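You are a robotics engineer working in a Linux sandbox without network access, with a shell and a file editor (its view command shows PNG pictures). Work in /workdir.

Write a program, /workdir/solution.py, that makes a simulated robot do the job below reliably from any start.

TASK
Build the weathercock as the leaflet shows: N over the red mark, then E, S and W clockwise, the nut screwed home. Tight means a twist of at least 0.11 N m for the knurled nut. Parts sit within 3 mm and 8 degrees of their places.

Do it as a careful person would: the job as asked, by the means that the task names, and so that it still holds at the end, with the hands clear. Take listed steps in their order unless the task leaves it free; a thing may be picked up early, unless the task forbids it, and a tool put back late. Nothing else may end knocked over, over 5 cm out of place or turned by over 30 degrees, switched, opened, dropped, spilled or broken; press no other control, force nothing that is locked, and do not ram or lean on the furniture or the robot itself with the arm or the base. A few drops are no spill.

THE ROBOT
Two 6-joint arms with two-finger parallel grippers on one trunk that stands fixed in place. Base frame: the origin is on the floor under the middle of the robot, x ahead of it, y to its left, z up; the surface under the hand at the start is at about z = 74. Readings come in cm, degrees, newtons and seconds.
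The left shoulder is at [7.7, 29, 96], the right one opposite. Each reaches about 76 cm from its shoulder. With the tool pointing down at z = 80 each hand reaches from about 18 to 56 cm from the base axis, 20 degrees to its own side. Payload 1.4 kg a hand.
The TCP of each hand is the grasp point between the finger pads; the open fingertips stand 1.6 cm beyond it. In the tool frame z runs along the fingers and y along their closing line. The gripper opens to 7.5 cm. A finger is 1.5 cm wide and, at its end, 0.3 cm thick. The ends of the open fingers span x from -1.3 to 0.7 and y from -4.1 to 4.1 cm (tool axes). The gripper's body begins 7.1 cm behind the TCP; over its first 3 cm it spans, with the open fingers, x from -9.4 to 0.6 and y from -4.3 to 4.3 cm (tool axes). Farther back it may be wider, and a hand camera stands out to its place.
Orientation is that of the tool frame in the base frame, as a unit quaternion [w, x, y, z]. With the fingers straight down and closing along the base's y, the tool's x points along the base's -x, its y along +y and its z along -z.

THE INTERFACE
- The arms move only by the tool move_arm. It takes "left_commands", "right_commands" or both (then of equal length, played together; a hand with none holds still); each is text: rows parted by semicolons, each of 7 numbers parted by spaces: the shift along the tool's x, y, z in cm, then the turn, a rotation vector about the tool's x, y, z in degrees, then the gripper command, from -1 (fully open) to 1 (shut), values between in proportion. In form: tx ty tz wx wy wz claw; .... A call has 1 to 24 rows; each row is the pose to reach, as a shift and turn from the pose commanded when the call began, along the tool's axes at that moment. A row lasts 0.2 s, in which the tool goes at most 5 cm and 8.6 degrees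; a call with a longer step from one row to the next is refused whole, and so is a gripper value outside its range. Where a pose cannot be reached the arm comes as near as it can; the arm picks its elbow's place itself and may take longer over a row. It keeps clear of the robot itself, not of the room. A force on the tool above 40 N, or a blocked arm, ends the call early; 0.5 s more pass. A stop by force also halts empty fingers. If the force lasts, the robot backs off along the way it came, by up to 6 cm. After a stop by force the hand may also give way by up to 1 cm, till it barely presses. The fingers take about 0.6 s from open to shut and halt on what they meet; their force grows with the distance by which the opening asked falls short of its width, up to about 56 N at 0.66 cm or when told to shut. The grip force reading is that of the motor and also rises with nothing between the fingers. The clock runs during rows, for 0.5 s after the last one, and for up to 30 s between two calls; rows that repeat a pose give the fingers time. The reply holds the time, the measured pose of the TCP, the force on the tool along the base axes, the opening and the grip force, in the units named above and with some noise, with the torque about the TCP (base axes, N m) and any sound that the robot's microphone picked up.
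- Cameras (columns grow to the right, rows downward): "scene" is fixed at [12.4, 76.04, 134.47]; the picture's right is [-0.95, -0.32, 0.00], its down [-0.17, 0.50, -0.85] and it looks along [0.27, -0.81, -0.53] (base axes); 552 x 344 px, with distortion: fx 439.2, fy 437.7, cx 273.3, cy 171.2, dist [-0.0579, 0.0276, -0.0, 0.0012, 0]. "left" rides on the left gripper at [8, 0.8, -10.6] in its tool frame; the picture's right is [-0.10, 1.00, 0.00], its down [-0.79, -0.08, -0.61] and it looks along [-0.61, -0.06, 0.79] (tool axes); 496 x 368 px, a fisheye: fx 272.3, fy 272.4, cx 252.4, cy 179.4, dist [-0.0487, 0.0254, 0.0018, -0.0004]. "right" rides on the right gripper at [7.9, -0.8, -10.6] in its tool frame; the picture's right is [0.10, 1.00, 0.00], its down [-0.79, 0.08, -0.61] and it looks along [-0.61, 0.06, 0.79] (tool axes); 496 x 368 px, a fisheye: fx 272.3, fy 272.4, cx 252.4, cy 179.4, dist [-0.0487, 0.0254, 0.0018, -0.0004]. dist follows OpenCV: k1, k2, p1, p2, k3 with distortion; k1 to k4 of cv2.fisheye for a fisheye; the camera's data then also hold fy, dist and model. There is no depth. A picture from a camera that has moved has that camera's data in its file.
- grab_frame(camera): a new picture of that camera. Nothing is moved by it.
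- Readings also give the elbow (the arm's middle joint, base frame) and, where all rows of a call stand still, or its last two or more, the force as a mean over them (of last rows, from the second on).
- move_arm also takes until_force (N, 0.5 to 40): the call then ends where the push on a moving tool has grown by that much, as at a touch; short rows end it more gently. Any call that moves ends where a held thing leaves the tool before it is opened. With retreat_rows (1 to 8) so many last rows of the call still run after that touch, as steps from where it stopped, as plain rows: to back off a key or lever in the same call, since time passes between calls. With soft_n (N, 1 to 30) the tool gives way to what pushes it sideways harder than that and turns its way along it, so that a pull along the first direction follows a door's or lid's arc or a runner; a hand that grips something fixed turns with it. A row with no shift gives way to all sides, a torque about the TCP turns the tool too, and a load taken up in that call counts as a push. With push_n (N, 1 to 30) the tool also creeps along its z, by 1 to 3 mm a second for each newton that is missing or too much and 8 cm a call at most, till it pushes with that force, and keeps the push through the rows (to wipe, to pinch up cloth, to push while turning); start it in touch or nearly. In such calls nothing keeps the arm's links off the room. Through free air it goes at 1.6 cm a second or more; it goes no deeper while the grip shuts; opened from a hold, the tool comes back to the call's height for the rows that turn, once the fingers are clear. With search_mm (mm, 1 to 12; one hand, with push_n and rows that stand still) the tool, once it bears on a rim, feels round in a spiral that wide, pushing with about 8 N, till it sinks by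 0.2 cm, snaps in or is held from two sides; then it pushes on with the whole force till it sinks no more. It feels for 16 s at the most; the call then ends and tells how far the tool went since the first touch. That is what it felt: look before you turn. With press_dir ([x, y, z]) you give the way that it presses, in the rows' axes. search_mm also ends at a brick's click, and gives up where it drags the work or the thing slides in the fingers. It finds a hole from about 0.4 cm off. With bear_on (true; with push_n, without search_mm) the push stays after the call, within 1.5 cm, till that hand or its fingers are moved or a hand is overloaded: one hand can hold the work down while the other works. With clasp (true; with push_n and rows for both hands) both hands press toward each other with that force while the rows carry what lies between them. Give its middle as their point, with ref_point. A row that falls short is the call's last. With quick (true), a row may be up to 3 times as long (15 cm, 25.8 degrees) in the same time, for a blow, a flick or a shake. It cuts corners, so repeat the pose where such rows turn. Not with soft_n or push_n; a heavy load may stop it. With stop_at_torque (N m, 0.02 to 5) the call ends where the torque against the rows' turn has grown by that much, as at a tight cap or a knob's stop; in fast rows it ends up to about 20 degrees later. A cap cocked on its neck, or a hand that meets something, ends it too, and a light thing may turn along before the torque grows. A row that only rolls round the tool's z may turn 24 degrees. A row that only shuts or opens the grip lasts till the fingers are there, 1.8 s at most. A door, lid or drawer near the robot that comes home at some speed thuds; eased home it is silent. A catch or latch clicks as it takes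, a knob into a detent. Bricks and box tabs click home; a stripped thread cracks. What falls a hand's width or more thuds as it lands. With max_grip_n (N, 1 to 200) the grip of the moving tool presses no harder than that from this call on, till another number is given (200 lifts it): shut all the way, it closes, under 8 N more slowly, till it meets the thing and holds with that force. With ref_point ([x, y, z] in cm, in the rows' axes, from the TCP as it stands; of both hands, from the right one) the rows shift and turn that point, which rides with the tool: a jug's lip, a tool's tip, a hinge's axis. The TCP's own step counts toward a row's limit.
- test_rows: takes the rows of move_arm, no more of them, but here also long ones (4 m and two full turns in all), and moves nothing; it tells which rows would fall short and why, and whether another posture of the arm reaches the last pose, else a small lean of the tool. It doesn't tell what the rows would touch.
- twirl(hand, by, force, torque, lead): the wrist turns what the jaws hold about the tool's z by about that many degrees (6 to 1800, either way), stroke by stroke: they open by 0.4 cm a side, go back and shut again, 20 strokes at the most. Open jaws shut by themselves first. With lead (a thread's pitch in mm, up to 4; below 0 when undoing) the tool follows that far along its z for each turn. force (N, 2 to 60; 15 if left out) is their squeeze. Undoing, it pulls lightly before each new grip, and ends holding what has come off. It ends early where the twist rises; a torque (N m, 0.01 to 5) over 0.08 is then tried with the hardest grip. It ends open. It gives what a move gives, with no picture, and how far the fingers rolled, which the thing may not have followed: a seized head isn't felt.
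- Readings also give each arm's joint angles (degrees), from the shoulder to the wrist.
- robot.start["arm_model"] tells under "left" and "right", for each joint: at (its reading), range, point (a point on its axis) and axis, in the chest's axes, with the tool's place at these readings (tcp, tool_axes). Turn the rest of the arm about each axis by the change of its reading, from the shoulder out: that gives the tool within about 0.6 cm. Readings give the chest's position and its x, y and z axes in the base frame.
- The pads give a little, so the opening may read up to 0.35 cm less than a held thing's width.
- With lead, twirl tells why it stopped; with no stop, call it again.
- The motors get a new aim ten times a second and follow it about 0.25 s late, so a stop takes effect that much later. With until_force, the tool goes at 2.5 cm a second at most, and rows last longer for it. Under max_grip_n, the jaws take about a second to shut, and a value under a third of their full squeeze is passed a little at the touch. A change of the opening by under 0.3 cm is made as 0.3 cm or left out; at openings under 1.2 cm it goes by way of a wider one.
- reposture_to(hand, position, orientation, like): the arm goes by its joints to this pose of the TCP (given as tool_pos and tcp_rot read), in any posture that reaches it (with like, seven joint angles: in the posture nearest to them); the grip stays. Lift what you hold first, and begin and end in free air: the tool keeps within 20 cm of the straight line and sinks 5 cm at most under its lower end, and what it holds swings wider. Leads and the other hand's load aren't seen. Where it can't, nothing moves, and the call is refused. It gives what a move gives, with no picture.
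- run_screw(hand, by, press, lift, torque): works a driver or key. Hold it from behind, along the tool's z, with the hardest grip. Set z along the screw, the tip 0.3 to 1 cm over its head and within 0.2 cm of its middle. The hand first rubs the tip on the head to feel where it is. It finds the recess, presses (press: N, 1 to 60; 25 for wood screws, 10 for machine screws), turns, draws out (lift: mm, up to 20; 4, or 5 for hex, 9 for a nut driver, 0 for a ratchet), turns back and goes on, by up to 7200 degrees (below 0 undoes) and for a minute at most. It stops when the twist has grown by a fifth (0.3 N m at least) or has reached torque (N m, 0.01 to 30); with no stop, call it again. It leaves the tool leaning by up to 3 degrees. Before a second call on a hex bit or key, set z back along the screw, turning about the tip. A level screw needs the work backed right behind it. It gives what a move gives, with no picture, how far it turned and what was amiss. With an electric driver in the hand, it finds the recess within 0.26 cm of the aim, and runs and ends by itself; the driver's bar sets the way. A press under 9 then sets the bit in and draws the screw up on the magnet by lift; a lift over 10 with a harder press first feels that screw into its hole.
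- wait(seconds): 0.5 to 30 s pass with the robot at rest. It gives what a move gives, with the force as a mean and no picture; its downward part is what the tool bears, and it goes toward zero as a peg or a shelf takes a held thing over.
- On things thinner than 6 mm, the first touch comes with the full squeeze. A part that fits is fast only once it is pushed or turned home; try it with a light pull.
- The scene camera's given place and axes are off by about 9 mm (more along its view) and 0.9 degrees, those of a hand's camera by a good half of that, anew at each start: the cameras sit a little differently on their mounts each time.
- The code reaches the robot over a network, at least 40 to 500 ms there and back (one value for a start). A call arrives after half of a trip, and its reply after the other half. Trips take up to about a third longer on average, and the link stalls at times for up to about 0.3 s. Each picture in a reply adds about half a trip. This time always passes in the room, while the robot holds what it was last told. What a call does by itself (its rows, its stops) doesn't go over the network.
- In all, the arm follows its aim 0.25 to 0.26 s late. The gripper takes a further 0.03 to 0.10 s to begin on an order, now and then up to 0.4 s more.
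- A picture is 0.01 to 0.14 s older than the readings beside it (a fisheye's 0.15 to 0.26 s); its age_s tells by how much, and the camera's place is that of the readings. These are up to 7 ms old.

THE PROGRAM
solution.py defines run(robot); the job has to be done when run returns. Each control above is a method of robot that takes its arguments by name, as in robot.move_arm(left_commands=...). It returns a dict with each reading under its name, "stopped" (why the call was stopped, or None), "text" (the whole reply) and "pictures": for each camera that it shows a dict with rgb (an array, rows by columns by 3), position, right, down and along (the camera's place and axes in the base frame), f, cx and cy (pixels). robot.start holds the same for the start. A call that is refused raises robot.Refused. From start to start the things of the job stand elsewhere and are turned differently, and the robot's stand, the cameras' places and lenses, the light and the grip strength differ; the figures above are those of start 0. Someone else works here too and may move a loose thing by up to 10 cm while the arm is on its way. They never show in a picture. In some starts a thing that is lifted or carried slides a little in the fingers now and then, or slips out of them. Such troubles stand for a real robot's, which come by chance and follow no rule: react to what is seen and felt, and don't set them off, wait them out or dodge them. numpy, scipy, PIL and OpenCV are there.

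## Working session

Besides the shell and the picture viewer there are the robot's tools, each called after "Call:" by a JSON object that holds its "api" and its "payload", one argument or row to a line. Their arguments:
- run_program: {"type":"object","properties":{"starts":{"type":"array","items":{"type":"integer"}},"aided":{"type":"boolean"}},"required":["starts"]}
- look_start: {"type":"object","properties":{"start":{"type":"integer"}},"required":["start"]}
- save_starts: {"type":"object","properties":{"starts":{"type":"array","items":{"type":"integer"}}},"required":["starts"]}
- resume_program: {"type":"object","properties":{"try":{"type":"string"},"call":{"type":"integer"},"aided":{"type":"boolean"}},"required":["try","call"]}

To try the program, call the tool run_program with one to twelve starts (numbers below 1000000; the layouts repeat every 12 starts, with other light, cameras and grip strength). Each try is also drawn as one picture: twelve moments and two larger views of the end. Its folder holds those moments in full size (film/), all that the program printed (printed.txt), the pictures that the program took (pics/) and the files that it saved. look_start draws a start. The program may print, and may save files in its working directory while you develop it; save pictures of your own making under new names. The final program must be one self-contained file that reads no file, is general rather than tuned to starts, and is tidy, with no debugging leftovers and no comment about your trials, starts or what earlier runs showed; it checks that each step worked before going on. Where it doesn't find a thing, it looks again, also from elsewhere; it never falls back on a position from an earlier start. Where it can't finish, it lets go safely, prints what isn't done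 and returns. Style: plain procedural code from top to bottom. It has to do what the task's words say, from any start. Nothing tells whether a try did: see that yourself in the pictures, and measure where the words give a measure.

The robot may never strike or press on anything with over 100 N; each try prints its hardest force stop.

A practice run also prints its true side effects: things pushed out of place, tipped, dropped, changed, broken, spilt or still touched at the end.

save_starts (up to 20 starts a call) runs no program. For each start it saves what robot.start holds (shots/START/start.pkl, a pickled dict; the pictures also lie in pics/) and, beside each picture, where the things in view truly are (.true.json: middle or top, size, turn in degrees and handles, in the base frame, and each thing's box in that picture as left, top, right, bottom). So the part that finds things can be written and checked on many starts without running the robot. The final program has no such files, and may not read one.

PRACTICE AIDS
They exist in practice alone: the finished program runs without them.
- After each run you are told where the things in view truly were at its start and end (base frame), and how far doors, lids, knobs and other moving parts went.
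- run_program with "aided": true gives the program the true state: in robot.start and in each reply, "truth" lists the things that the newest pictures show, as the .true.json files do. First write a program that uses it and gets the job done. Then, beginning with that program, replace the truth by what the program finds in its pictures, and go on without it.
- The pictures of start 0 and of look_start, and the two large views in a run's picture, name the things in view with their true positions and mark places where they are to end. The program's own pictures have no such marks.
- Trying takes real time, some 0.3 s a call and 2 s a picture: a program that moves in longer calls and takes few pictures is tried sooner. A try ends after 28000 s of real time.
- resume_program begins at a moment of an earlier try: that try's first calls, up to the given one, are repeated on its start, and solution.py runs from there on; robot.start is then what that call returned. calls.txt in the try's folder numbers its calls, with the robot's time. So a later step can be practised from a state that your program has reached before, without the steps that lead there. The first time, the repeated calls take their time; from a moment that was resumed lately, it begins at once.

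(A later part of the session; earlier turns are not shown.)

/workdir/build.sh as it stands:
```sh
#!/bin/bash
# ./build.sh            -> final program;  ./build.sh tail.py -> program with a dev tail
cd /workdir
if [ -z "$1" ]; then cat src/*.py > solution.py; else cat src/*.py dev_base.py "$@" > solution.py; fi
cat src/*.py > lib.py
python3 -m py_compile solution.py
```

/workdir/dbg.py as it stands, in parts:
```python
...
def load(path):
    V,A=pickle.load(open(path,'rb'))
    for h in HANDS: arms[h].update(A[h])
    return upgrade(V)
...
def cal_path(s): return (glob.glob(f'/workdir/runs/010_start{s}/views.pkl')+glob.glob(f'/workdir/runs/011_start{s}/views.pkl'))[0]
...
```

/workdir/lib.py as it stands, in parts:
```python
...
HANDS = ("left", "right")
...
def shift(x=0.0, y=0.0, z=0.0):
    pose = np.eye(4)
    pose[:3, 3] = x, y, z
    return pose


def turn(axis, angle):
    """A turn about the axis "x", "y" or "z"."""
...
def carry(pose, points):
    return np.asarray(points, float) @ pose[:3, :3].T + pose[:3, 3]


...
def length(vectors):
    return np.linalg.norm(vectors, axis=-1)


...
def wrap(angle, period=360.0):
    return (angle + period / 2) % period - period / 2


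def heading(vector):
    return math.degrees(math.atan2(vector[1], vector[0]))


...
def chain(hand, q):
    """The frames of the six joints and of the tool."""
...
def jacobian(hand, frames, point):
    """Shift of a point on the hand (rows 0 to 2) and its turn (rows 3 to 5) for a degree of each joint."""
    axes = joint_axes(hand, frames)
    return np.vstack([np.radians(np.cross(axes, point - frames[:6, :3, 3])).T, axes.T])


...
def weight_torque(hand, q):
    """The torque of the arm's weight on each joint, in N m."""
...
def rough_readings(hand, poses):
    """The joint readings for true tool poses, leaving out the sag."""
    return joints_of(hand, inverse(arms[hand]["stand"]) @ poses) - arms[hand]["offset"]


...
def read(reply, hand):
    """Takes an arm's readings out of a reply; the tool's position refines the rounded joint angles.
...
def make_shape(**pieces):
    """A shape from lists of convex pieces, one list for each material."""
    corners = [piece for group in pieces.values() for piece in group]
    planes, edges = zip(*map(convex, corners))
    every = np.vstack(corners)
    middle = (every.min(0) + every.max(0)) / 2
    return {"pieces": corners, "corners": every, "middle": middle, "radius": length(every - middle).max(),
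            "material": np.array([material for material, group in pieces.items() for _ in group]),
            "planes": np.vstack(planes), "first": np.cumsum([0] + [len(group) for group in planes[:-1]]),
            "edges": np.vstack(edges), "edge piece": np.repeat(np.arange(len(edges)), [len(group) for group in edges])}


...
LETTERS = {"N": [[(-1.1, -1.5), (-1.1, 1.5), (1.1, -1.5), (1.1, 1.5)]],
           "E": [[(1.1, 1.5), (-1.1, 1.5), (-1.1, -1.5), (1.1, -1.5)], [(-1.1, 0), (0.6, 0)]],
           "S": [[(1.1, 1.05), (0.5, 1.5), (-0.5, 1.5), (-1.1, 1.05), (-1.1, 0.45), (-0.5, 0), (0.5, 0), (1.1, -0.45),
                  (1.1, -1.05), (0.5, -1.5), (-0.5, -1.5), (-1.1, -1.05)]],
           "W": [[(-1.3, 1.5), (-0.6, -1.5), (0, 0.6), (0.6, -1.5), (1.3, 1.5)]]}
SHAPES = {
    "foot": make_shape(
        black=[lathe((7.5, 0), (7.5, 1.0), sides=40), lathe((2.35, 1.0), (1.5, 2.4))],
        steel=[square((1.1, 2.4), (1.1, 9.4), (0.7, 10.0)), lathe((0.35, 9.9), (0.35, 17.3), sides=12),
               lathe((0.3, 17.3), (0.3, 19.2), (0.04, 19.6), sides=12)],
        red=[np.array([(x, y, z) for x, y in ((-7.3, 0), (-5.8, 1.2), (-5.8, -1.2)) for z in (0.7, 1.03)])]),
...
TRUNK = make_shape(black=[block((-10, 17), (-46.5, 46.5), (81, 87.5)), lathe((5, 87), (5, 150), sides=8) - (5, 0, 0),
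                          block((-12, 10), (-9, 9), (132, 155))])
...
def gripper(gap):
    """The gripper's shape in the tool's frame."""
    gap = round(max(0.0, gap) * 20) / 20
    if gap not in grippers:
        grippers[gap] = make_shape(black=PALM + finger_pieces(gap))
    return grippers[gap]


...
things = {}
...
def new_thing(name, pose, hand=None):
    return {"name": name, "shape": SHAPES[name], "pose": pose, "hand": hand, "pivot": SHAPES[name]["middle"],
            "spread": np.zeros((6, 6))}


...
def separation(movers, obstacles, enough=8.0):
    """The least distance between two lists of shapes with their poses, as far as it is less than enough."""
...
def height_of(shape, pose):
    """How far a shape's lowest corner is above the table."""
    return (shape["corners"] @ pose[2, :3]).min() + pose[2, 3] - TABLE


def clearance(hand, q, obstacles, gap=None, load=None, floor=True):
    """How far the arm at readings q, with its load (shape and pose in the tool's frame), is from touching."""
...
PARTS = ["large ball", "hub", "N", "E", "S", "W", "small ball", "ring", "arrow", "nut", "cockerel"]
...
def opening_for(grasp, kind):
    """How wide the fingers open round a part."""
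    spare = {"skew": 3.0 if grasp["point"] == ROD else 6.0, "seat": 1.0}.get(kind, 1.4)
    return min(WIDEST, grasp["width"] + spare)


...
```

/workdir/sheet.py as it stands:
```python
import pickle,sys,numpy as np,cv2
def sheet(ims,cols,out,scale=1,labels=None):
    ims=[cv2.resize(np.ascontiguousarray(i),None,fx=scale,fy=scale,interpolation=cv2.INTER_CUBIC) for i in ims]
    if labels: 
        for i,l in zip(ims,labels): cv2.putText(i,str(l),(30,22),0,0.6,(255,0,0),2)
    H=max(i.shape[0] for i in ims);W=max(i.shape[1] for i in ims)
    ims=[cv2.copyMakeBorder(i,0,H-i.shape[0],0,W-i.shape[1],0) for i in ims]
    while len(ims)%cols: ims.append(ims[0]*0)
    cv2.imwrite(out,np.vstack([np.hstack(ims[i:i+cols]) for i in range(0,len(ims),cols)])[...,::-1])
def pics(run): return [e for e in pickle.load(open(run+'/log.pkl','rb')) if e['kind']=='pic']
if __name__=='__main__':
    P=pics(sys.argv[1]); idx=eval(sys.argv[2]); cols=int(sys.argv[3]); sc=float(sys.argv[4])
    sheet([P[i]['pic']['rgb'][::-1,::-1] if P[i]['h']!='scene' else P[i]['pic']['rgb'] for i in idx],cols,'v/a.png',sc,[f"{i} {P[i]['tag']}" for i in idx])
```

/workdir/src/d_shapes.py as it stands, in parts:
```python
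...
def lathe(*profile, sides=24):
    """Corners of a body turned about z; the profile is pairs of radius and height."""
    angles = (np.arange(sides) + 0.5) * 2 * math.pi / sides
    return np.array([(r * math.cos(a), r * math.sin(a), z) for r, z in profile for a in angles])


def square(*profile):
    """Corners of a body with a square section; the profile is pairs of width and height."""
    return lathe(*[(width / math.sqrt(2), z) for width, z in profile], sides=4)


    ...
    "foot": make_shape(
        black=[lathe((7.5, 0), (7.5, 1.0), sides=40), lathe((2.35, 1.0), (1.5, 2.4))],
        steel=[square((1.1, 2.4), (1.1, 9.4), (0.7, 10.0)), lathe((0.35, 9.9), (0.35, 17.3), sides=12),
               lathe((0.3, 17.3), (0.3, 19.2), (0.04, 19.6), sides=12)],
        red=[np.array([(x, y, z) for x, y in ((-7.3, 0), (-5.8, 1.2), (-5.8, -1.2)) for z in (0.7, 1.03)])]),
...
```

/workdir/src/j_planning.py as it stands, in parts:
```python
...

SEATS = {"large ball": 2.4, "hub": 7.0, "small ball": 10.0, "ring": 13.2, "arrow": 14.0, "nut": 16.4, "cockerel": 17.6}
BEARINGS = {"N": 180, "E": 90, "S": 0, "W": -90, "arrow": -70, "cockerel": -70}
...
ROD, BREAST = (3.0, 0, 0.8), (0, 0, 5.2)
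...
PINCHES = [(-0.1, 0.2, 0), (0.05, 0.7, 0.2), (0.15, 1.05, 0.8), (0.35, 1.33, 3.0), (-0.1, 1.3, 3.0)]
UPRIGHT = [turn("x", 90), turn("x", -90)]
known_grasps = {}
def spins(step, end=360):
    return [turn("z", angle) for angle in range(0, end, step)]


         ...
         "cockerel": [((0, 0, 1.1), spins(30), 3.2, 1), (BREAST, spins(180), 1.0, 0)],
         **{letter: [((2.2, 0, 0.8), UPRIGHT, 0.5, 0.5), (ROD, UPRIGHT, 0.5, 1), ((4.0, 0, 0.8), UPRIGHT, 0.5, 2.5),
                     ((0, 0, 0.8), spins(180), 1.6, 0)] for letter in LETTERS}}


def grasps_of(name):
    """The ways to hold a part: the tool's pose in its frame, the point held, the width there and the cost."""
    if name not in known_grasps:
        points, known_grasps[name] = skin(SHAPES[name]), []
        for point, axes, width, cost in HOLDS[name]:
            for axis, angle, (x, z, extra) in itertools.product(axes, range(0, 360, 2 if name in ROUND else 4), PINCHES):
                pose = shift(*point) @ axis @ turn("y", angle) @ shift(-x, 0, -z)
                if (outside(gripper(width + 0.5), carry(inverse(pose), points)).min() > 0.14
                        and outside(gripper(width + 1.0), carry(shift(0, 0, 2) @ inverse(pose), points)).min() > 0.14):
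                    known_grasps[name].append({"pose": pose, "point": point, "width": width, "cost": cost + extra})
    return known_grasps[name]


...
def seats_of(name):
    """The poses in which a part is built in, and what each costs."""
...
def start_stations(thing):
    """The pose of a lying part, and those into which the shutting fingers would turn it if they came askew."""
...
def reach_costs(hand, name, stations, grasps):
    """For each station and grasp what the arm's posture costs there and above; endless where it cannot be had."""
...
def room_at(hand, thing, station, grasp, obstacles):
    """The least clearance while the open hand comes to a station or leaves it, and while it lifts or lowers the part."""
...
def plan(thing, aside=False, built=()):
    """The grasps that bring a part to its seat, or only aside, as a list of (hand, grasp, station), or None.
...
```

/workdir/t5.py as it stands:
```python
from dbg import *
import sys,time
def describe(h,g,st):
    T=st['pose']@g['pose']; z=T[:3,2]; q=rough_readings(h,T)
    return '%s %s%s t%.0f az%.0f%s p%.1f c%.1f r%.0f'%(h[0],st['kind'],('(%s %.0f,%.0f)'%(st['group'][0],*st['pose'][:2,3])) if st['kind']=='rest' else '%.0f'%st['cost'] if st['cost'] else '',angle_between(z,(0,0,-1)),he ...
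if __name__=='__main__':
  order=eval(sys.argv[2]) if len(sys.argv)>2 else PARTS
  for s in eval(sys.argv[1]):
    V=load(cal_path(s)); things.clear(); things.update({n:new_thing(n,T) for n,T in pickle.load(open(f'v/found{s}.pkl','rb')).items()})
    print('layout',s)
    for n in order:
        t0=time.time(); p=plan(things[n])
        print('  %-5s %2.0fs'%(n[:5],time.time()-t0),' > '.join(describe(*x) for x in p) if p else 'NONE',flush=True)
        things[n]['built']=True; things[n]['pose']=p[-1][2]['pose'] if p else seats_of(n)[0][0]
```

View /workdir/v/a.png

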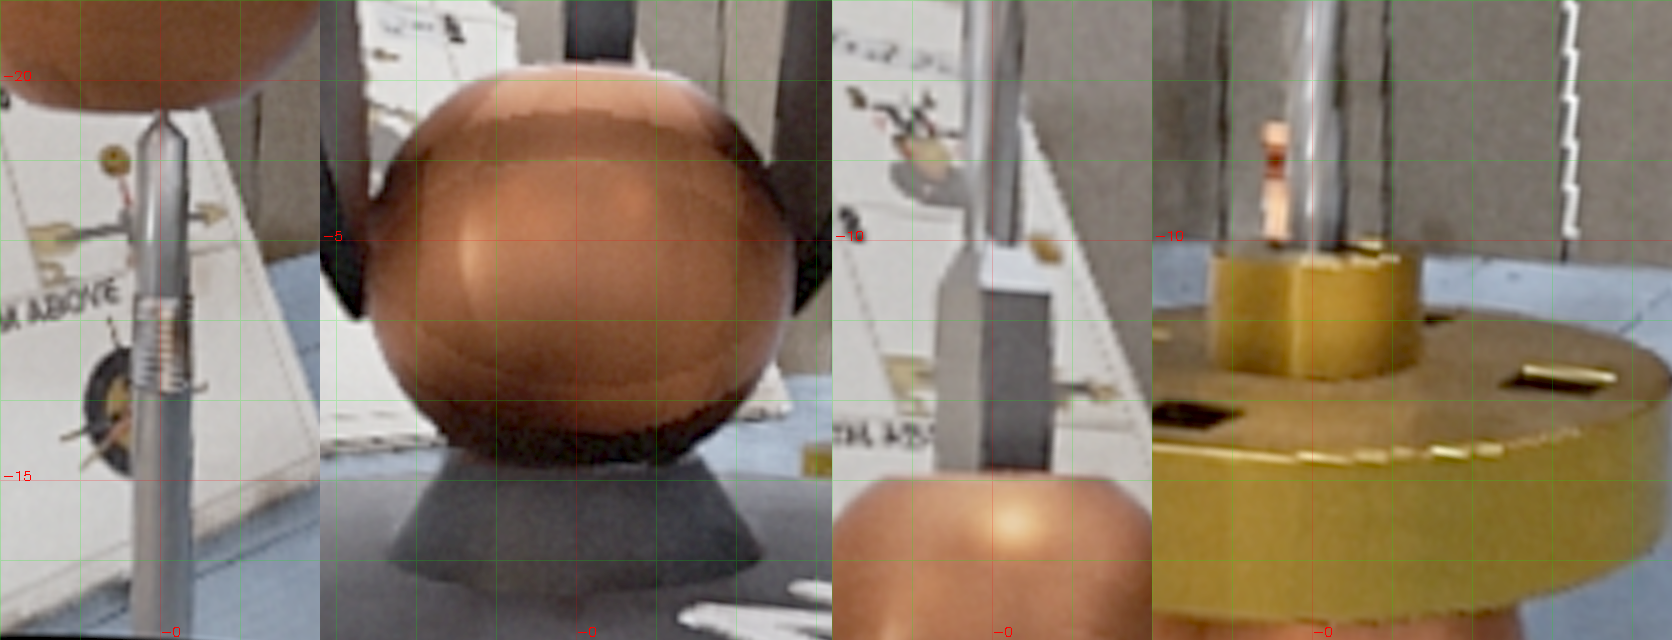

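```bash
cd /workdir && python3 - <<'E'
p='src/d_shapes.py'; s=open(p).read()
s=s.replace("lathe((2.3, 1.0), (1.6, 2.0))","lathe((2.35, 1.0), (1.5, 2.4))").replace("square((1.1, 2.0), (1.1, 9.0), (0.6, 9.6)), lathe((0.35, 9.5), (0.35, 17.2), sides=12)","square((1.1, 2.4), (1.1, 9.4), (0.7, 10.0)), lathe((0.35, 9.9), (0.35, 17.3), sides=12)").replace("lathe((0.3, 17.2), (0.3, 19.3), (0.03, 19.6), sides=12)","lathe((0.3, 17.3), (0.3, 19.2), (0.04, 19.6), sides=12)")
open(p,'w').write(s)
p='src/j_planning.py'; s=open(p).read()
s=s.replace('{"large ball": 2.0, "hub": 6.6, "small ball": 9.6, "ring": 12.8, "arrow": 13.6, "nut": 16.0, "cockerel": 17.2}','{"large ball": 2.4, "hub": 7.0, "small ball": 10.0, "ring": 13.2, "arrow": 14.0, "nut": 16.4, "cockerel": 17.6}')
open(p,'w').write(s)
E
./build.sh; cat > lag.py <<'E'
from dbg import *
import sys
run=sys.argv[1]; a,b=int(sys.argv[2]),int(sys.argv[3]); load(f'runs/{run}/views.pkl')
L=pickle.load(open(f'runs/{run}/log.pkl','rb')); prev={}
for e,f in zip(L,L[1:]):
    if e['call']!='move_arm': continue
    h='left' if 'left_commands' in e['kw'] else 'right'; r=e['reply']; q=np.array(r[h+'_joint angles'])[[0,1,3,4,5,6]]; aim=f['aims'][h]
    if a<=e['n']<=b and h in prev: print(e['n'],h[0],e['kw'][h+'_commands'].count(';')+1,'daim',np.round(aim-e['aims'][h],1),'dq',q-prev[h],'lag',aim-q,'F',r[h+'_contact_force'])
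    prev[h]=q
E
python3 lag.py 012_start0 2 72 | sed 's/  */ /g' | cut -c1-170
```

```text
2 l 18 daim [ -7.9 12.3 5.4 -29.6 -10.9 -14. ] dq [ -8.3 12.1 6.8 -30.2 -10.5 -13.6] lag [ 0.12 1.06 -0.71 -0.77 -0.9 -0.54] F [-2.1, 0.5, 1.6]
4 l 6 daim [ 2.9 5.2 -2.8 -5.5 4.4 5.2] dq [ 2.6 5.8 -3.5 -5.3 3. 4.1] lag [ 0.4 0.44 0.02 -1.01 0.5 0.53] F [-2.9, -0.6, 2.9]
6 l 6 daim [ 1.8 3.6 -2.7 -2.4 2.6 2.6] dq [ 2. 3. -2. -2.5 2.8 2.6] lag [ 0.19 1.01 -0.66 -0.87 0.3 0.54] F [-1.6, -0.2, 1.2]
7 l 2 daim [ 0.4 0. 0. -0. 0.2 0.2] dq [ 0.5 0. 0. -0.4 0.4 0.3] lag [ 0.12 1.01 -0.66 -0.49 0.07 0.46] F [-1.8, 0.3, 0.6]
8 l 2 daim [0. 0. 0. 0.8 0. 0. ] dq [ 0. 0.1 -0.1 0.4 0. 0. ] lag [ 0.12 0.91 -0.56 -0.07 0.07 0.51] F [-2.6, 0.6, 2.4]
9 l 3 daim [0. 0. 0. 0. 0. 0.] dq [ 0.1 0. 0. -0.1 0.2 0.4] lag [ 0.02 0.91 -0.56 0.03 -0.13 0.11] F [-1.3, 0.5, 1.8]
10 l 7 daim [-0.3 -8.8 -0.3 7.6 0.2 0.2] dq [-0.4 -6.9 0. 8.1 0.2 0. ] lag [ 0.14 -1.03 -0.87 -0.44 -0.14 0.31] F [0.9, -0.6, -2.9]
12 l 24 daim [ 36.8 -8.9 -36.8 32. 36.7 28.8] dq [ 36.7 -8.2 -37.1 32.5 36.2 28.8] lag [ 0.24 -1.72 -0.56 -0.91 0.33 0.35] F [0.7, 0.7, -3.8]
13 l 10 daim [14.5 5.8 2.5 -2.2 -0.5 -1.8] dq [14.5 3.9 1.4 -1.3 0. -1. ] lag [ 0.28 0.14 0.54 -1.85 -0.21 -0.43] F [-0.4, 1.2, 0.5]
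17 l 4 daim [ 1.2 -2.5 2.3 -2.5 3.5 1.2] dq [ 1.2 -0.9 2.6 -2.8 3. 0.5] lag [ 0.23 -1.46 0.23 -1.54 0.32 0.29] F [4.8, -2.0, -0.9]
18 l 2 daim [ 0.1 -0.3 0. -0.1 0. 0. ] dq [ 0. -0.1 0. 0. 0. 0. ] lag [ 0.38 -1.62 0.23 -1.68 0.32 0.29] F [3.6, -1.9, -1.2]
19 l 2 daim [ 0.1 -0.2 0. -0.1 0. 0. ] dq [ 0.1 -0.4 0.3 -0.3 0. 0.1] lag [ 0.43 -1.4 -0.07 -1.52 0.32 0.19] F [4.6, -2.9, 0.3]
20 l 2 daim [ 0.1 0. 0.5 -0.8 0. 0. ] dq [0. 0. 0. 0. 0. 0.] lag [ 0.51 -1.4 0.42 -2.34 0.32 0.19] F [-0.3, 0.3, -2.0]
21 l 2 daim [ 0. 0. 0.4 -0.7 0. 0. ] dq [ 0.1 -0.1 0.8 -1.6 0. 0. ] lag [ 0.41 -1.3 0.03 -1.48 0.35 0.19] F [3.8, -1.6, -0.8]
22 l 2 daim [ 0. -0.1 0.2 0. 0. -0.9] dq [ 0. -0.1 0.4 -0.5 0. -0.4] lag [ 0.42 -1.28 -0.13 -0.98 0.35 -0.3 ] F [4.0, -3.3, -0.5]
25 l 6 daim [-1.2 2.7 0.8 -0.2 -1. 0.9] dq [-0.6 0.8 0.7 -0.7 -0.5 0.4] lag [-0.19 0.59 -0.05 -0.45 -0.13 0.2 ] F [0.0, 0.0, -0.1]
26 l 18 daim [ 0.9 8. 8.8 -17.5 1. -0.8] dq [ 0.6 8.1 8.5 -15.9 0.8 -0.2] lag [ 0.13 0.48 0.29 -2.03 0.1 -0.4 ] F [-0.1, 0.5, 0.8]
27 l 6 daim [-0.8 1.7 0.8 -2.5 -0.9 0.8] dq [-0.4 1.6 1.3 -3.2 -0.7 0.2] lag [-0.29 0.6 -0.21 -1.34 -0.15 0.25] F [-0.8, -0.9, 0.7]
28 l 14 daim [ 0.9 9.3 0.6 -10.8 1. -0.8] dq [ 0.5 9.3 1. -10.4 0.6 -0.1] lag [ 0.11 0.57 -0.6 -1.71 0.27 -0.46] F [-2.1, 3.0, 1.9]
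31 l 3 daim [0. 0. 0. 0. 0. 0.] dq [ 0. 0. 0. -1.1 0.1 -0.1] lag [ 0.11 0.57 -0.6 -0.61 0.17 -0.36] F [-1.1, 1.0, 2.0]
32 l 10 daim [ 0.9 -12.1 14. -3.7 1.3 1.2] dq [ 0.4 -10.7 13. -3.6 0.6 0.3] lag [ 0.6 -0.82 0.36 -0.69 0.87 0.51] F [2.0, -1.2, -2.0]
35 r 24 daim [-45.1 -27.8 18.8 24. 36.8 34.4] dq [-45.1 -27.8 18.1 23.6 36. 33.3] lag [-0.37 -0.69 0.76 0.1 0.44 0.69] F [2.5, -1.5, 3.1]
36 r 4 daim [-1.5 -0.9 0.6 0.8 1.2 1.1] dq [-1.9 -1.2 0.8 0.5 1.1 1.2] lag [ 0.01 -0.43 0.59 0.39 0.54 0.62] F [2.3, -0.8, 1.7]
37 l 23 daim [ -4.5 -13.9 27.3 8.7 -58.6 -48.1] dq [ -4.3 -14.1 27.2 8. -57. -47. ] lag [ 0.36 -0.66 0.49 -0.03 -0.7 -0.63] F [1.1, -1.5, -1.5]
39 l 6 daim [ 4.4 7.6 -3.1 -7.1 3.6 5.9] dq [ 4.4 6.5 -2.2 -7. 2.6 4.7] lag [ 0.38 0.43 -0.41 -0.1 0.35 0.56] F [-1.1, 1.8, 2.0]
41 l 6 daim [ 2.6 3.7 -2.2 -3.2 1.6 2.3] dq [ 2.5 3.6 -2.1 -3. 1.5 2.2] lag [ 0.47 0.57 -0.52 -0.29 0.5 0.66] F [-1.0, 1.8, 2.0]
42 l 2 daim [ 0.1 0. 0. -0.3 0. 0.7] dq [ 0. 0.2 -0.2 -0.2 0. 0.8] lag [ 0.53 0.37 -0.32 -0.35 0.5 0.52] F [-0.3, 2.5, 1.3]
43 l 2 daim [0.1 0. 0. 0. 0. 0.4] dq [ 0.1 0. 0. -0.1 0. 0.2] lag [ 0.51 0.4 -0.32 -0.25 0.5 0.68] F [0.2, 1.6, 1.6]
44 l 2 daim [ 0. -1.4 0. 1.4 0.3 -1.3] dq [ 0.2 -0.4 0. 1.1 0.5 -0.4] lag [ 0.31 -0.65 -0.32 0.08 0.33 -0.18] F [0.9, 0.6, -3.1]
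45 l 2 daim [ 0. -0.1 -0. 0. 0.1 -0.3] dq [-0.1 0. 0. 0. 0. 0. ] lag [ 0.41 -0.75 -0.33 0.08 0.45 -0.44] F [0.5, -0.2, -2.5]
46 l 2 daim [ 0. -0.1 -0. 0. 0.1 -0.3] dq [ 0.1 0. 0. 0. 0.3 -0.1] lag [ 0.31 -0.83 -0.34 0.08 0.28 -0.59] F [1.1, 0.1, -2.8]
47 l 3 daim [0. 0. 0. 0. 0. 0.] dq [ 0. 0. -0.1 0.2 0. -0.2] lag [ 0.31 -0.83 -0.24 -0.12 0.28 -0.39] F [-1.0, 1.6, 1.0]
48 l 6 daim [-0.9 -9.1 -0.7 9.9 -1. -0.3] dq [-0.4 -8.2 -0.2 10.8 0.1 -0.7] lag [-0.19 -1.75 -0.69 -1.04 -0.85 0.01] F [0.6, -0.1, -5.2]
50 l 24 daim [-11.5 5.9 -52.7 36.5 13.9 17.7] dq [-12.2 4.5 -52.6 37.9 12.8 17.7] lag [ 0.49 -0.37 -0.77 -2.42 0.22 0.06] F [-4.4, 2.9, -3.1]
51 l 4 daim [ 0.2 3.5 -3.5 0.3 3.2 -0.1] dq [ 0.3 3.1 -4.1 0.2 3.1 0.1] lag [ 0.36 0.05 -0.19 -2.29 0.36 -0.16] F [-8.0, 5.4, -2.2]
53 r 24 daim [ 42.8 26.6 -2.8 -43.7 -46.1 19.6] dq [ 42.4 25.8 -1.5 -42.8 -45.1 19.9] lag [ 0.39 0.35 -0.68 -0.48 -0.47 0.28] F [-2.8, -0.8, -0.9]
54 r 1 daim [0. 0. 0. 0. 0. 0.] dq [0. 0. 0. 0. 0. 0.] lag [ 0.39 0.35 -0.68 -0.48 -0.47 0.28] F [-3.3, -1.1, -0.9]
56 l 5 daim [-1.1 0.1 1.2 -2.8 -1.6 -0.8] dq [-0.4 0.5 0.8 -2. -0.1 -0.6] lag [-0.33 -0.34 0.22 -3.08 -1.16 -0.32] F [-1.7, -0.3, -1.8]
57 l 2 daim [-0.2 -1.6 0. -0.7 -0.5 -0.1] dq [-0.4 -0.1 0.5 -0.9 -0.6 -0.3] lag [-0.13 -1.8 -0.28 -2.87 -1.05 -0.09] F [6.4, -3.8, -1.8]
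58 l 2 daim [ 0. -0.5 0. -0.5 -0.4 1. ] dq [ 0. -0.3 0.6 -1.1 -0.2 0.5] lag [-0.13 -2.03 -0.88 -2.3 -1.2 0.44] F [2.3, -1.6, -2.5]
59 l 2 daim [ 0. -0.5 0. -0.2 -0.1 0. ] dq [ 0. -0.2 0. -0.2 -0.2 0.3] lag [-0.13 -2.35 -0.88 -2.28 -1.12 0.19] F [1.4, -1.4, -2.4]
60 l 2 daim [ 0. -0.3 0. 0. 0. -0.9] dq [ 0. -0.3 0. 0. 0. -0.2] lag [-0.13 -2.31 -0.88 -2.28 -1.12 -0.52] F [1.5, -0.8, -3.0]
61 l 2 daim [ 0. 0. 0.1 -0.1 0. -0.2] dq [ 0. 0. 0. 0. 0. -0.4] lag [-0.13 -2.31 -0.75 -2.42 -1.12 -0.29] F [0.8, -1.5, -5.1]
64 l 6 daim [ 1.1 3.5 2. -1.1 1.9 0.1] dq [ 0.6 1.2 1.4 -0.9 0.9 -0.1] lag [ 0.32 -0.05 -0.19 -2.66 -0.09 -0.11] F [-0.3, 1.3, -0.6]
65 l 16 daim [ 0.1 7. 9.7 -16.6 -0.9 0.9] dq [ 0.2 6.7 9.4 -16.7 0.3 0.1] lag [ 0.19 0.22 0.07 -2.6 -1.29 0.68] F [1.5, 0.1, -0.7]
66 l 6 daim [-0.8 1.6 0.9 -2.5 0. 0. ] dq [-0.4 1.5 1. -3.3 -0.3 0.2] lag [-0.24 0.28 -0.02 -1.77 -0.98 0.48] F [0.2, -1.4, -1.4]
67 l 6 daim [ 0. 2.3 1. -3.2 0. -0.8] dq [-0.1 1.4 1.3 -3.6 -0.5 0.3] lag [-0.12 1.16 -0.37 -1.41 -0.47 -0.65] F [-2.6, 1.4, 2.7]
70 l 3 daim [0. 0. 0. 0. 0. 0.] dq [ 0.1 -0.1 0. 0.2 0.1 0.1] lag [-0.22 1.26 -0.37 -1.61 -0.57 -0.75] F [0.0, -0.5, -0.3]
71 l 10 daim [ -3.2 -12. 10.6 0.1 -2.7 -1.6] dq [-3.4 -9.7 9.7 -2. -3.2 -1.6] lag [-0.06 -1. 0.56 0.53 -0.1 -0.71] F [3.7, -1.6, -1.4]
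```

```bash
cd /workdir && cat > t8.py <<'E'
from dbg import *
for run in ('012_start0','010_start1','011_start7'):
    load(f'runs/{run}/views.pkl'); L=pickle.load(open(f'runs/{run}/log.pkl','rb')); X=[];Y=[];G=[]
    for e,f in zip(L,L[1:]):
        if e['call']!='move_arm' or 'left_commands' not in e['kw']: continue
        h='left'; r=e['reply']; q=np.array(r[h+'_joint angles'])[[0,1,3,4,5,6]]; fr=chain(h,q); J=jacobian(h,fr,fr[6,:3,3])
        tau=np.degrees(J[:3]).T@np.array(r[h+'_contact_force'])/100+J[3:].T@np.array(r[h+'_torque'])
        X.append(f['aims'][h]-q); Y.append(tau); G.append(weight_torque(h,q))
    X,Y,G=map(np.array,(X,Y,G))
    for j in range(6):
        A=np.c_[Y[:,j],np.ones(len(X)),G[:,j]]; c=np.linalg.lstsq(A,X[:,j],rcond=None)[0]; print(run,j,'deg/Nm',c,'res',(A@c-X[:,j]).std().round(2),X[:,j].std().round(2))
E
python3 t8.py
```

```text
012_start0 0 deg/Nm [-0.33  0.13  0.  ] res 0.24 0.26
012_start0 1 deg/Nm [-1.02 -0.07  0.01] res 0.64 1.07
012_start0 2 deg/Nm [-0.23 -0.52  0.07] res 0.38 0.43
012_start0 3 deg/Nm [-0.58  2.86 -3.63] res 0.81 0.95
012_start0 4 deg/Nm [-1.19  0.03 -1.01] res 0.53 0.59
012_start0 5 deg/Nm [ -1.66   0.01 -22.78] res 0.41 0.43
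010_start1 0 deg/Nm [ 0.01 -0.03  0.  ] res 0.28 0.28
010_start1 1 deg/Nm [ 0.16 -0.61  0.12] res 0.56 0.66
010_start1 2 deg/Nm [-0.41  0.61 -0.16] res 0.56 0.75
010_start1 3 deg/Nm [ 0.31  0.17 -0.26] res 0.45 0.57
010_start1 4 deg/Nm [-0.54  0.03 -0.06] res 0.53 0.54
010_start1 5 deg/Nm [ 0.16 -0.02 -5.44] res 0.33 0.35
011_start7 0 deg/Nm [-0.2   0.07  0.  ] res 0.3 0.32
011_start7 1 deg/Nm [ 0.17 -0.2   0.05] res 0.55 0.59
011_start7 2 deg/Nm [-0.41  0.38 -0.08] res 0.47 0.71
011_start7 3 deg/Nm [ 0.29  0.24 -0.66] res 0.5 0.71
011_start7 4 deg/Nm [-0.12  0.09 -0.41] res 0.57 0.58
011_start7 5 deg/Nm [0.57 0.07 0.34] res 0.42 0.43
```

```bash
cd /workdir && cat a.txt | tail -n 38 | grep -vE "large|small|ring|nut"; cat > t9.py <<'E'
from t5 import *
ims=[]
for s in range(12):
    P=pickle.load(open(f'v/found{s}.pkl','rb')); k=4.2; im=np.full((280,400,3),255,np.uint8)
    px=lambda p:np.int32(np.c_[200-k*p[:,1],280-k*(p[:,0]-17)])
    for h in (30,-30):
        cv2.circle(im,tuple(map(int,px(np.array([[6,h]]))[0])),int(56*k),(200,200,255),1); cv2.circle(im,tuple(map(int,px(np.array([[6,h]]))[0])),int(70*k),(200,255,200),1)
    for n,T in P.items():
        for piece,m in zip(SHAPES[n]['pieces'],SHAPES[n]['material']):
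            cv2.polylines(im,[cv2.convexHull(px(carry(T,piece)))],True,{'gold':(200,150,0),'copper':(200,60,0),'wood':(150,150,100)}.get(m,(0,0,0)),1)
        if n in LETTERS: cv2.putText(im,n+('^' if T[2,2]>.9 else ''),tuple(map(int,px(carry(T,[[3,0,0]]))[0])),0,.5,(255,0,0))
    cv2.putText(im,str(s),(4,16),0,.6,(0,0,255)); ims.append(im)
sheet(ims,4,'v/a.png')
E
python3 t9.py
```

```text
  cocke  1s r start t51 az49 p5.2 c0.0 r29 > r rest(base 38,-7) t51 az90 p5.2 c0.0 r35 > l rest(base 38,-7) t61 az-90 p5.2 c0.0 r35 > l seat t60 az-72 p5.2 c0.0 r23
layout 7
  hub    3s l start t52 az-61 p2.4 c3.0 r44 > l seat t52 az-32 p2.4 c3.0 r40
  N      1s NONE
  E      4s l start t0 az126 p2.2 c1.3 r44 > l rest(back 25,-6) t0 az-140 p2.2 c1.3 r22 > r rest(back 25,-6) t0 az-140 p2.2 c1.3 r45 > r seat t90 az2 p2.2 c1.3 r23
  S      1s l skew9 t12 az73 p3.0 c4.0 r10 > l seat t90 az-76 p3.0 c4.0 r15
  W      2s l skew8 t44 az-95 p3.0 c4.0 r14 > l rest(end 38,16) t50 az-90^ p3.0 c4.0 r29 > r rest(end 38,16) t54 az-0 p0.8 c3.0 r29 > r seat t36 az88^ p0.8 c3.0 r8
  arrow  0s l start t48 az1 p1.2 c0.2 r23 > l seat t48 az-72 p1.2 c0.2 r26
  cocke  1s r skew17 t65 az73 p5.2 c0.0 r6 > r rest(base 39,16) t65 az18 p5.2 c0.0 r40 > l rest(base 39,16) t61 az18 p5.2 c0.0 r29 > l seat t60 az-72 p5.2 c0.0 r29
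layout 8
  hub    2s l start t52 az28 p2.4 c3.0 r42 > l seat t52 az-32 p2.4 c3.0 r41
  N      2s r start t52 az40 p2.2 c3.5 r37 > r rest(end 28,-6) t42 az126^ p2.2 c3.5 r41 > l rest(end 28,-6) t22 az-144^ p0.8 c3.0 r34 > l seat t68 az-2 p0.8 c3.0 r40
  E      2s l skew8 t40 az-50 p3.0 c4.0 r12 > l rest(back 30,-11) t40 az-68 p3.0 c4.0 r51 > r rest(back 30,-11) t0 az-68 p2.2 c1.3 r49 > r seat t90 az2 p2.2 c1.3 r19
  S      0s l start t16 az-36 p2.2 c3.5 r51 > l seat t90 az-72 p2.2 c3.5 r22
  W      2s l start t49 az-0 p2.2 c3.5 r47 > l rest(end 38,6) t46 az-108^ p2.2 c3.5 r35 > r rest(end 38,6) t26 az-18^ p0.8 c3.0 r16 > r seat t64 az88 p0.8 c3.0 r22
  arrow  0s r start t36 az90 p1.2 c0.8 r17 > r seat t36 az63 p1.2 c0.8 r20
  cocke  0s r start t63 az53 p5.2 c0.0 r14 > r rest(base 28,13) t63 az90 p5.2 c0.0 r44 > l rest(base 28,13) t57 az-90 p5.2 c0.0 r24 > l seat t56 az-72 p5.2 c0.0 r27
layout 11
  hub    3s l start t52 az-16 p2.4 c3.0 r50 > l seat t52 az-10 p2.4 c3.0 r49
  N      1s NONE
  E      0s l start t5 az-114 p0.8 c0.8 r25 > l seat t0 az-30 p0.8 c0.8 r11
  S      0s l start t20 az-37 p3.0 c4.0 r44 > l seat t90 az-66 p3.0 c4.0 r12
  W      1s r start t53 az90 p2.2 c3.5 r48 > r rest(end 28,-16) t42 az108^ p2.2 c3.5 r42 > r rest(end 28,-16) t22 az-162^ p0.8 c3.0 r35 > r seat t68 az90 p0.8 c3.0 r25
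  arrow  0s l start t52 az-64 p1.2 c0.2 r39 > l seat t52 az-55 p1.2 c0.2 r43
  cocke  1s r start t51 az65 p5.2 c0.0 r29 > r rest(base 38,-7) t51 az90 p5.2 c0.0 r35 > l rest(base 38,-7) t53 az-90 p5.2 c0.0 r39 > l seat t52 az-70 p5.2 c0.0 r31
```

View /workdir/v/a.png

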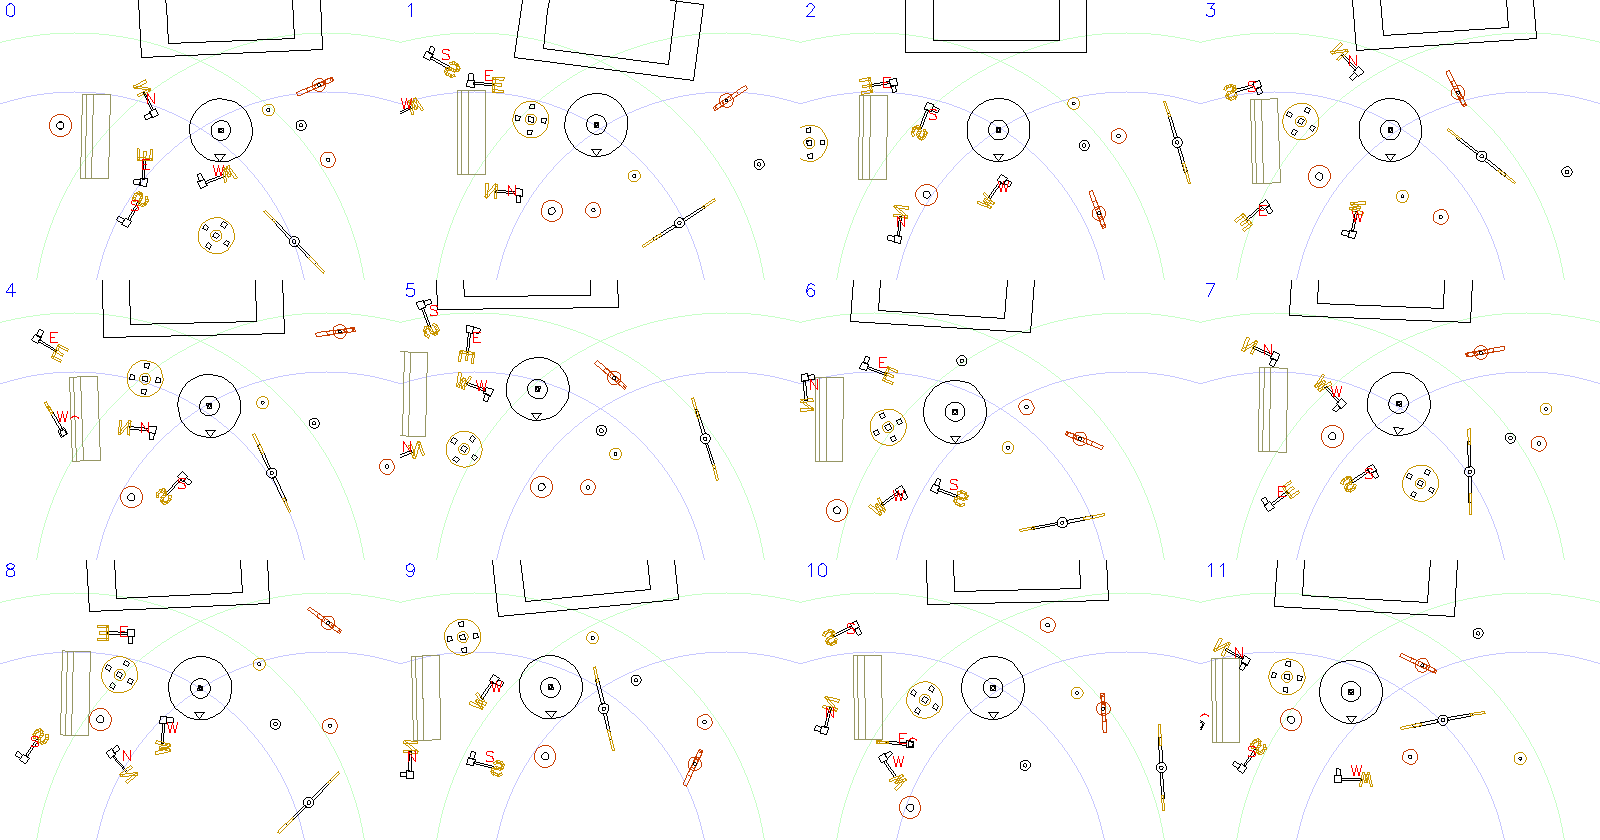

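```bash
cd /workdir && python3 - <<'E'
p='src/j_planning.py'; s=open(p).read()
a=s.index('         **{letter: [((2.2'); b=s.index('def grasps_of')
s=s[:a]+'''         **{letter: [((2.2, 0, 0.8), UPRIGHT, 0.5, 0.5), (ROD, UPRIGHT, 0.5, 1), ((4.0, 0, 0.8), UPRIGHT, 0.5, 2.5),
                     ((0, 0, 0.8), spins(180), 1.6, 0), ((0, 0, 0), UPRIGHT, 3.2, 0), (ROD, spins(180), 0.5, 4),
                     ((0, 0, -0.8), ENDWISE, 1.0, 3), ((0, 0.62, 0.8), ENDWISE, 1.6, 5), ((0, -0.62, 0.8), ENDWISE, 1.6, 5),
                     ((0, 0, 1.4), ENDWISE, 1.6, 5)] for letter in LETTERS}}


'''+s[b:]
s=s.replace('UPRIGHT = [turn("x", 90), turn("x", -90)]','UPRIGHT, ENDWISE = [turn("x", 90), turn("x", -90)], [turn("z", 90), turn("z", -90)]')
open(p,'w').write(s)
E
./build.sh; cat > t10.py <<'E'
from t5 import *
import collections
for s,n in eval(sys.argv[1]):
    V=load(cal_path(s)); things.clear(); things.update({m:new_thing(m,T) for m,T in pickle.load(open(f'v/found{s}.pkl','rb')).items()})
    for m in PARTS[:PARTS.index(n)]: things[m]['pose']=seats_of(m)[0][0]
    t0=time.time(); G=grasps_of(n); t1=time.time(); p=plan(things[n])
    print(s,n,len(G),'%.0f %.0fs'%(t1-t0,time.time()-t1),' > '.join(describe(*x) for x in p) if p else 'NONE',flush=True)
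    obstacles=[(o['shape'],o['pose']) for o in things.values() if o['name']!=n]+[(TRUNK,np.eye(4))]
    st=start_stations(things[n])
    if len(sys.argv)>2:
      for h in HANDS:
        C=reach_costs(h,n,st,G)
        for i,x in enumerate(st):
            ks=np.flatnonzero(C[i]<1e9); d=collections.defaultdict(lambda:[0,0])
            for k in ks:
                e=d[G[k]['point'],G[k]['width']]; e[0]+=1; e[1]+=int(room_at(h,things[n],x,G[k],obstacles)>=.1)
            if d: print('   ',h,x['kind'],x['cost'],dict(d))
E
python3 t10.py "[(1,'E'),(2,'E'),(9,'E'),(3,'N')]" 1 > a.txt & python3 t10.py "[(7,'N'),(11,'N'),(4,'W')]" 1 > b.txt; wait; cat a.txt b.txt
```

```text
1 E 3089 6 2s NONE
    left skew 6.0 {((3.0, 0, 0.8), 0.5): [6, 0]}
    left skew 6.0 {((3.0, 0, 0.8), 0.5): [3, 0]}
    left skew 7.8 {((3.0, 0, 0.8), 0.5): [7, 0]}
    left skew 7.8 {((3.0, 0, 0.8), 0.5): [6, 0]}
    left skew 9.0 {((3.0, 0, 0.8), 0.5): [7, 0]}
    left skew 9.0 {((3.0, 0, 0.8), 0.5): [7, 0]}
    left skew 10.2 {((3.0, 0, 0.8), 0.5): [8, 0]}
    left skew 10.2 {((3.0, 0, 0.8), 0.5): [8, 0]}
2 E 3089 0 2s NONE
    left start 0 {((0, 0, -0.8), 1.0): [2, 0]}
    left skew 6.0 {((3.0, 0, 0.8), 0.5): [7, 0]}
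    left skew 7.8 {((3.0, 0, 0.8), 0.5): [5, 0]}
    left skew 7.8 {((3.0, 0, 0.8), 0.5): [7, 0]}
    left skew 9.0 {((3.0, 0, 0.8), 0.5): [6, 0]}
    left skew 9.0 {((3.0, 0, 0.8), 0.5): [8, 0]}
    left skew 10.2 {((3.0, 0, 0.8), 0.5): [7, 0]}
    left skew 10.2 {((3.0, 0, 0.8), 0.5): [8, 0]}
9 E 3089 0 1s NONE
    left skew 6.0 {((3.0, 0, 0.8), 0.5): [1, 0]}
    left skew 7.8 {((3.0, 0, 0.8), 0.5): [2, 0]}
    left skew 9.0 {((3.0, 0, 0.8), 0.5): [3, 0]}
    left skew 10.2 {((3.0, 0, 0.8), 0.5): [3, 0]}
3 N 3094 3 2s NONE
    left skew 6.0 {((3.0, 0, 0.8), 0.5): [2, 0]}
    left skew 7.8 {((3.0, 0, 0.8), 0.5): [3, 0]}
    left skew 9.0 {((3.0, 0, 0.8), 0.5): [3, 0]}
    left skew 10.2 {((3.0, 0, 0.8), 0.5): [3, 0]}
7 N 3094 6 2s NONE
    left start 0 {((0, 0, -0.8), 1.0): [1, 0]}
    left skew 6.0 {((3.0, 0, 0.8), 0.5): [5, 0]}
    left skew 7.8 {((3.0, 0, 0.8), 0.5): [6, 0]}
    left skew 9.0 {((3.0, 0, 0.8), 0.5): [6, 0]}
    left skew 10.2 {((3.0, 0, 0.8), 0.5): [6, 0]}
    left skew 10.2 {((3.0, 0, 0.8), 0.5): [3, 0]}
11 N 3094 0 3s NONE
    left start 0 {((2.2, 0, 0.8), 0.5): [6, 0], ((3.0, 0, 0.8), 0.5): [8, 0], ((4.0, 0, 0.8), 0.5): [7, 0], ((0, 0, 0), 3.2): [52, 0], ((0, 0, -0.8), 1.0): [2, 0]}
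    left skew 6.0 {((3.0, 0, 0.8), 0.5): [10, 0]}
    left skew 7.8 {((3.0, 0, 0.8), 0.5): [10, 0]}
    left skew 9.0 {((3.0, 0, 0.8), 0.5): [10, 0]}
    left skew 10.2 {((3.0, 0, 0.8), 0.5): [10, 0]}
    left skew 10.2 {((3.0, 0, 0.8), 0.5): [11, 0]}
4 W 3082 3 1s NONE
    left start 0 {((0, 0, 0.8), 1.6): [91, 43], ((3.0, 0, 0.8), 0.5): [70, 70]}
```

```bash
cd /workdir && cat > t11.py <<'E'
from t5 import *
import collections
for s,n in eval(sys.argv[1]):
    V=load(cal_path(s)); things.clear(); things.update({m:new_thing(m,T) for m,T in pickle.load(open(f'v/found{s}.pkl','rb')).items()})
    for m in PARTS[:PARTS.index(n)]: things[m]['pose']=seats_of(m)[0][0]
    G=grasps_of(n); st=start_stations(things[n]); h='left'; T=things[n]['pose']; rad=T[:2,3]-(6,30)
    print(s,n,'r %.0f'%length(rad),'rod vs radial %.0f peg vs radial %.0f'%(wrap(heading(T[:2,0])-heading(rad)),wrap(heading(-T[:2,2])-heading(rad))), 'rack gap %.1f'%separation([(SHAPES[n],T)],[(SHAPES['rack'],things['rack']['pose'])]))
    C=reach_costs(h,n,st,G)
    for i,x in enumerate(st):
        out=[]
        for k in np.flatnonzero(C[i]<1e9):
            pose=x['pose']@G[k]['pose']; gap=opening_for(G[k],x['kind']); r={}
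            r['table']=3*height_of(gripper(gap),pose)-.15
            for m,o in things.items():
                r[m]=min(clearance(h,rough_readings(h,pose@shift(0,0,-b)),[(o['shape'],o['pose'])],gap,floor=False) for b in (0,1.5,3,5))
                if m!=n and x['kind']=='skew': r['turn '+m]=separation([(SHAPES[n],x['pose'])],[(o['shape'],o['pose'])])-.2
            w=sorted(r,key=r.get)[:2]; out.append((r[w[0]],'%s: %s %.2f %s %.2f'%(describe(h,G[k],x),w[0],r[w[0]],w[1],r[w[1]])))
        if out and i in(0,5,6,7,8): print('    ',max(out)[1])
E
python3 t11.py "[(1,'E'),(2,'E'),(9,'E'),(3,'N')]" > a.txt & python3 t11.py "[(7,'N'),(11,'N')]" > b.txt; wait; cat a.txt b.txt
```

```text
1 E r 59 rod vs radial -94 peg vs radial -4 rack gap 0.9
     l skew9 t52 az37 p3.0 c4.0 r32: turn rack -0.69 rack -0.31
     l skew9 t52 az-43 p3.0 c4.0 r31: turn rack -1.39 rack -0.34
     l skew10 t52 az27 p3.0 c4.0 r35: turn rack -0.91 rack -0.25
     l skew10 t52 az-33 p3.0 c4.0 r35: turn rack -1.39 E -0.16
2 E r 57 rod vs radial 103 peg vs radial -167 rack gap 0.3
     l start t30 az0 p-0.8 c6.0 r25: rack -0.19 table 0.22
     l skew9 t52 az48 p3.0 c4.0 r26: turn rack -1.14 rack -0.38
     l skew9 t52 az-32 p3.0 c4.0 r34: turn rack -0.76 rack -0.29
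     l skew10 t52 az38 p3.0 c4.0 r31: turn rack -1.28 rack -0.34
     l skew10 t44 az-22 p3.0 c4.0 r32: turn rack -0.76 rack -0.14
9 E r 66 rod vs radial -63 peg vs radial 27 rack gap 8.0
     l skew9 t44 az10 p3.0 c4.0 r5: E -0.11 table 0.34
     l skew10 t44 az20 p3.0 c4.0 r7: E -0.15 table 0.34
3 N r 63 rod vs radial 61 peg vs radial 151 rack gap 8.0
     l skew9 t44 az-7 p3.0 c4.0 r13: N -0.11 turn leaflet -0.06
     l skew10 t52 az-17 p3.0 c4.0 r23: turn leaflet -0.27 N -0.16
7 N r 59 rod vs radial 68 peg vs radial 158 rack gap 0.4
     l start t30 az-29 p-0.8 c6.0 r17: rack -0.14 table 0.17
     l skew9 t44 az18 p3.0 c4.0 r26: turn rack -0.25 N -0.11
     l skew10 t44 az8 p3.0 c4.0 r27: turn rack -0.27 N -0.15
     l skew10 t44 az-52 p3.0 c4.0 r6: N 0.07 rack 0.21
11 N r 53 rod vs radial 53 peg vs radial 143 rack gap 0.0
     l start t28 az61^ p0.0 c3.0 r5: rack 0.02 table 0.57
     l skew9 t52 az11 p3.0 c4.0 r42: turn rack -1.37 rack -0.51
     l skew10 t52 az1 p3.0 c4.0 r41: turn rack -1.37 rack -1.04
     l skew10 t52 az-59 p3.0 c4.0 r15: turn rack -0.83 rack -0.28
```

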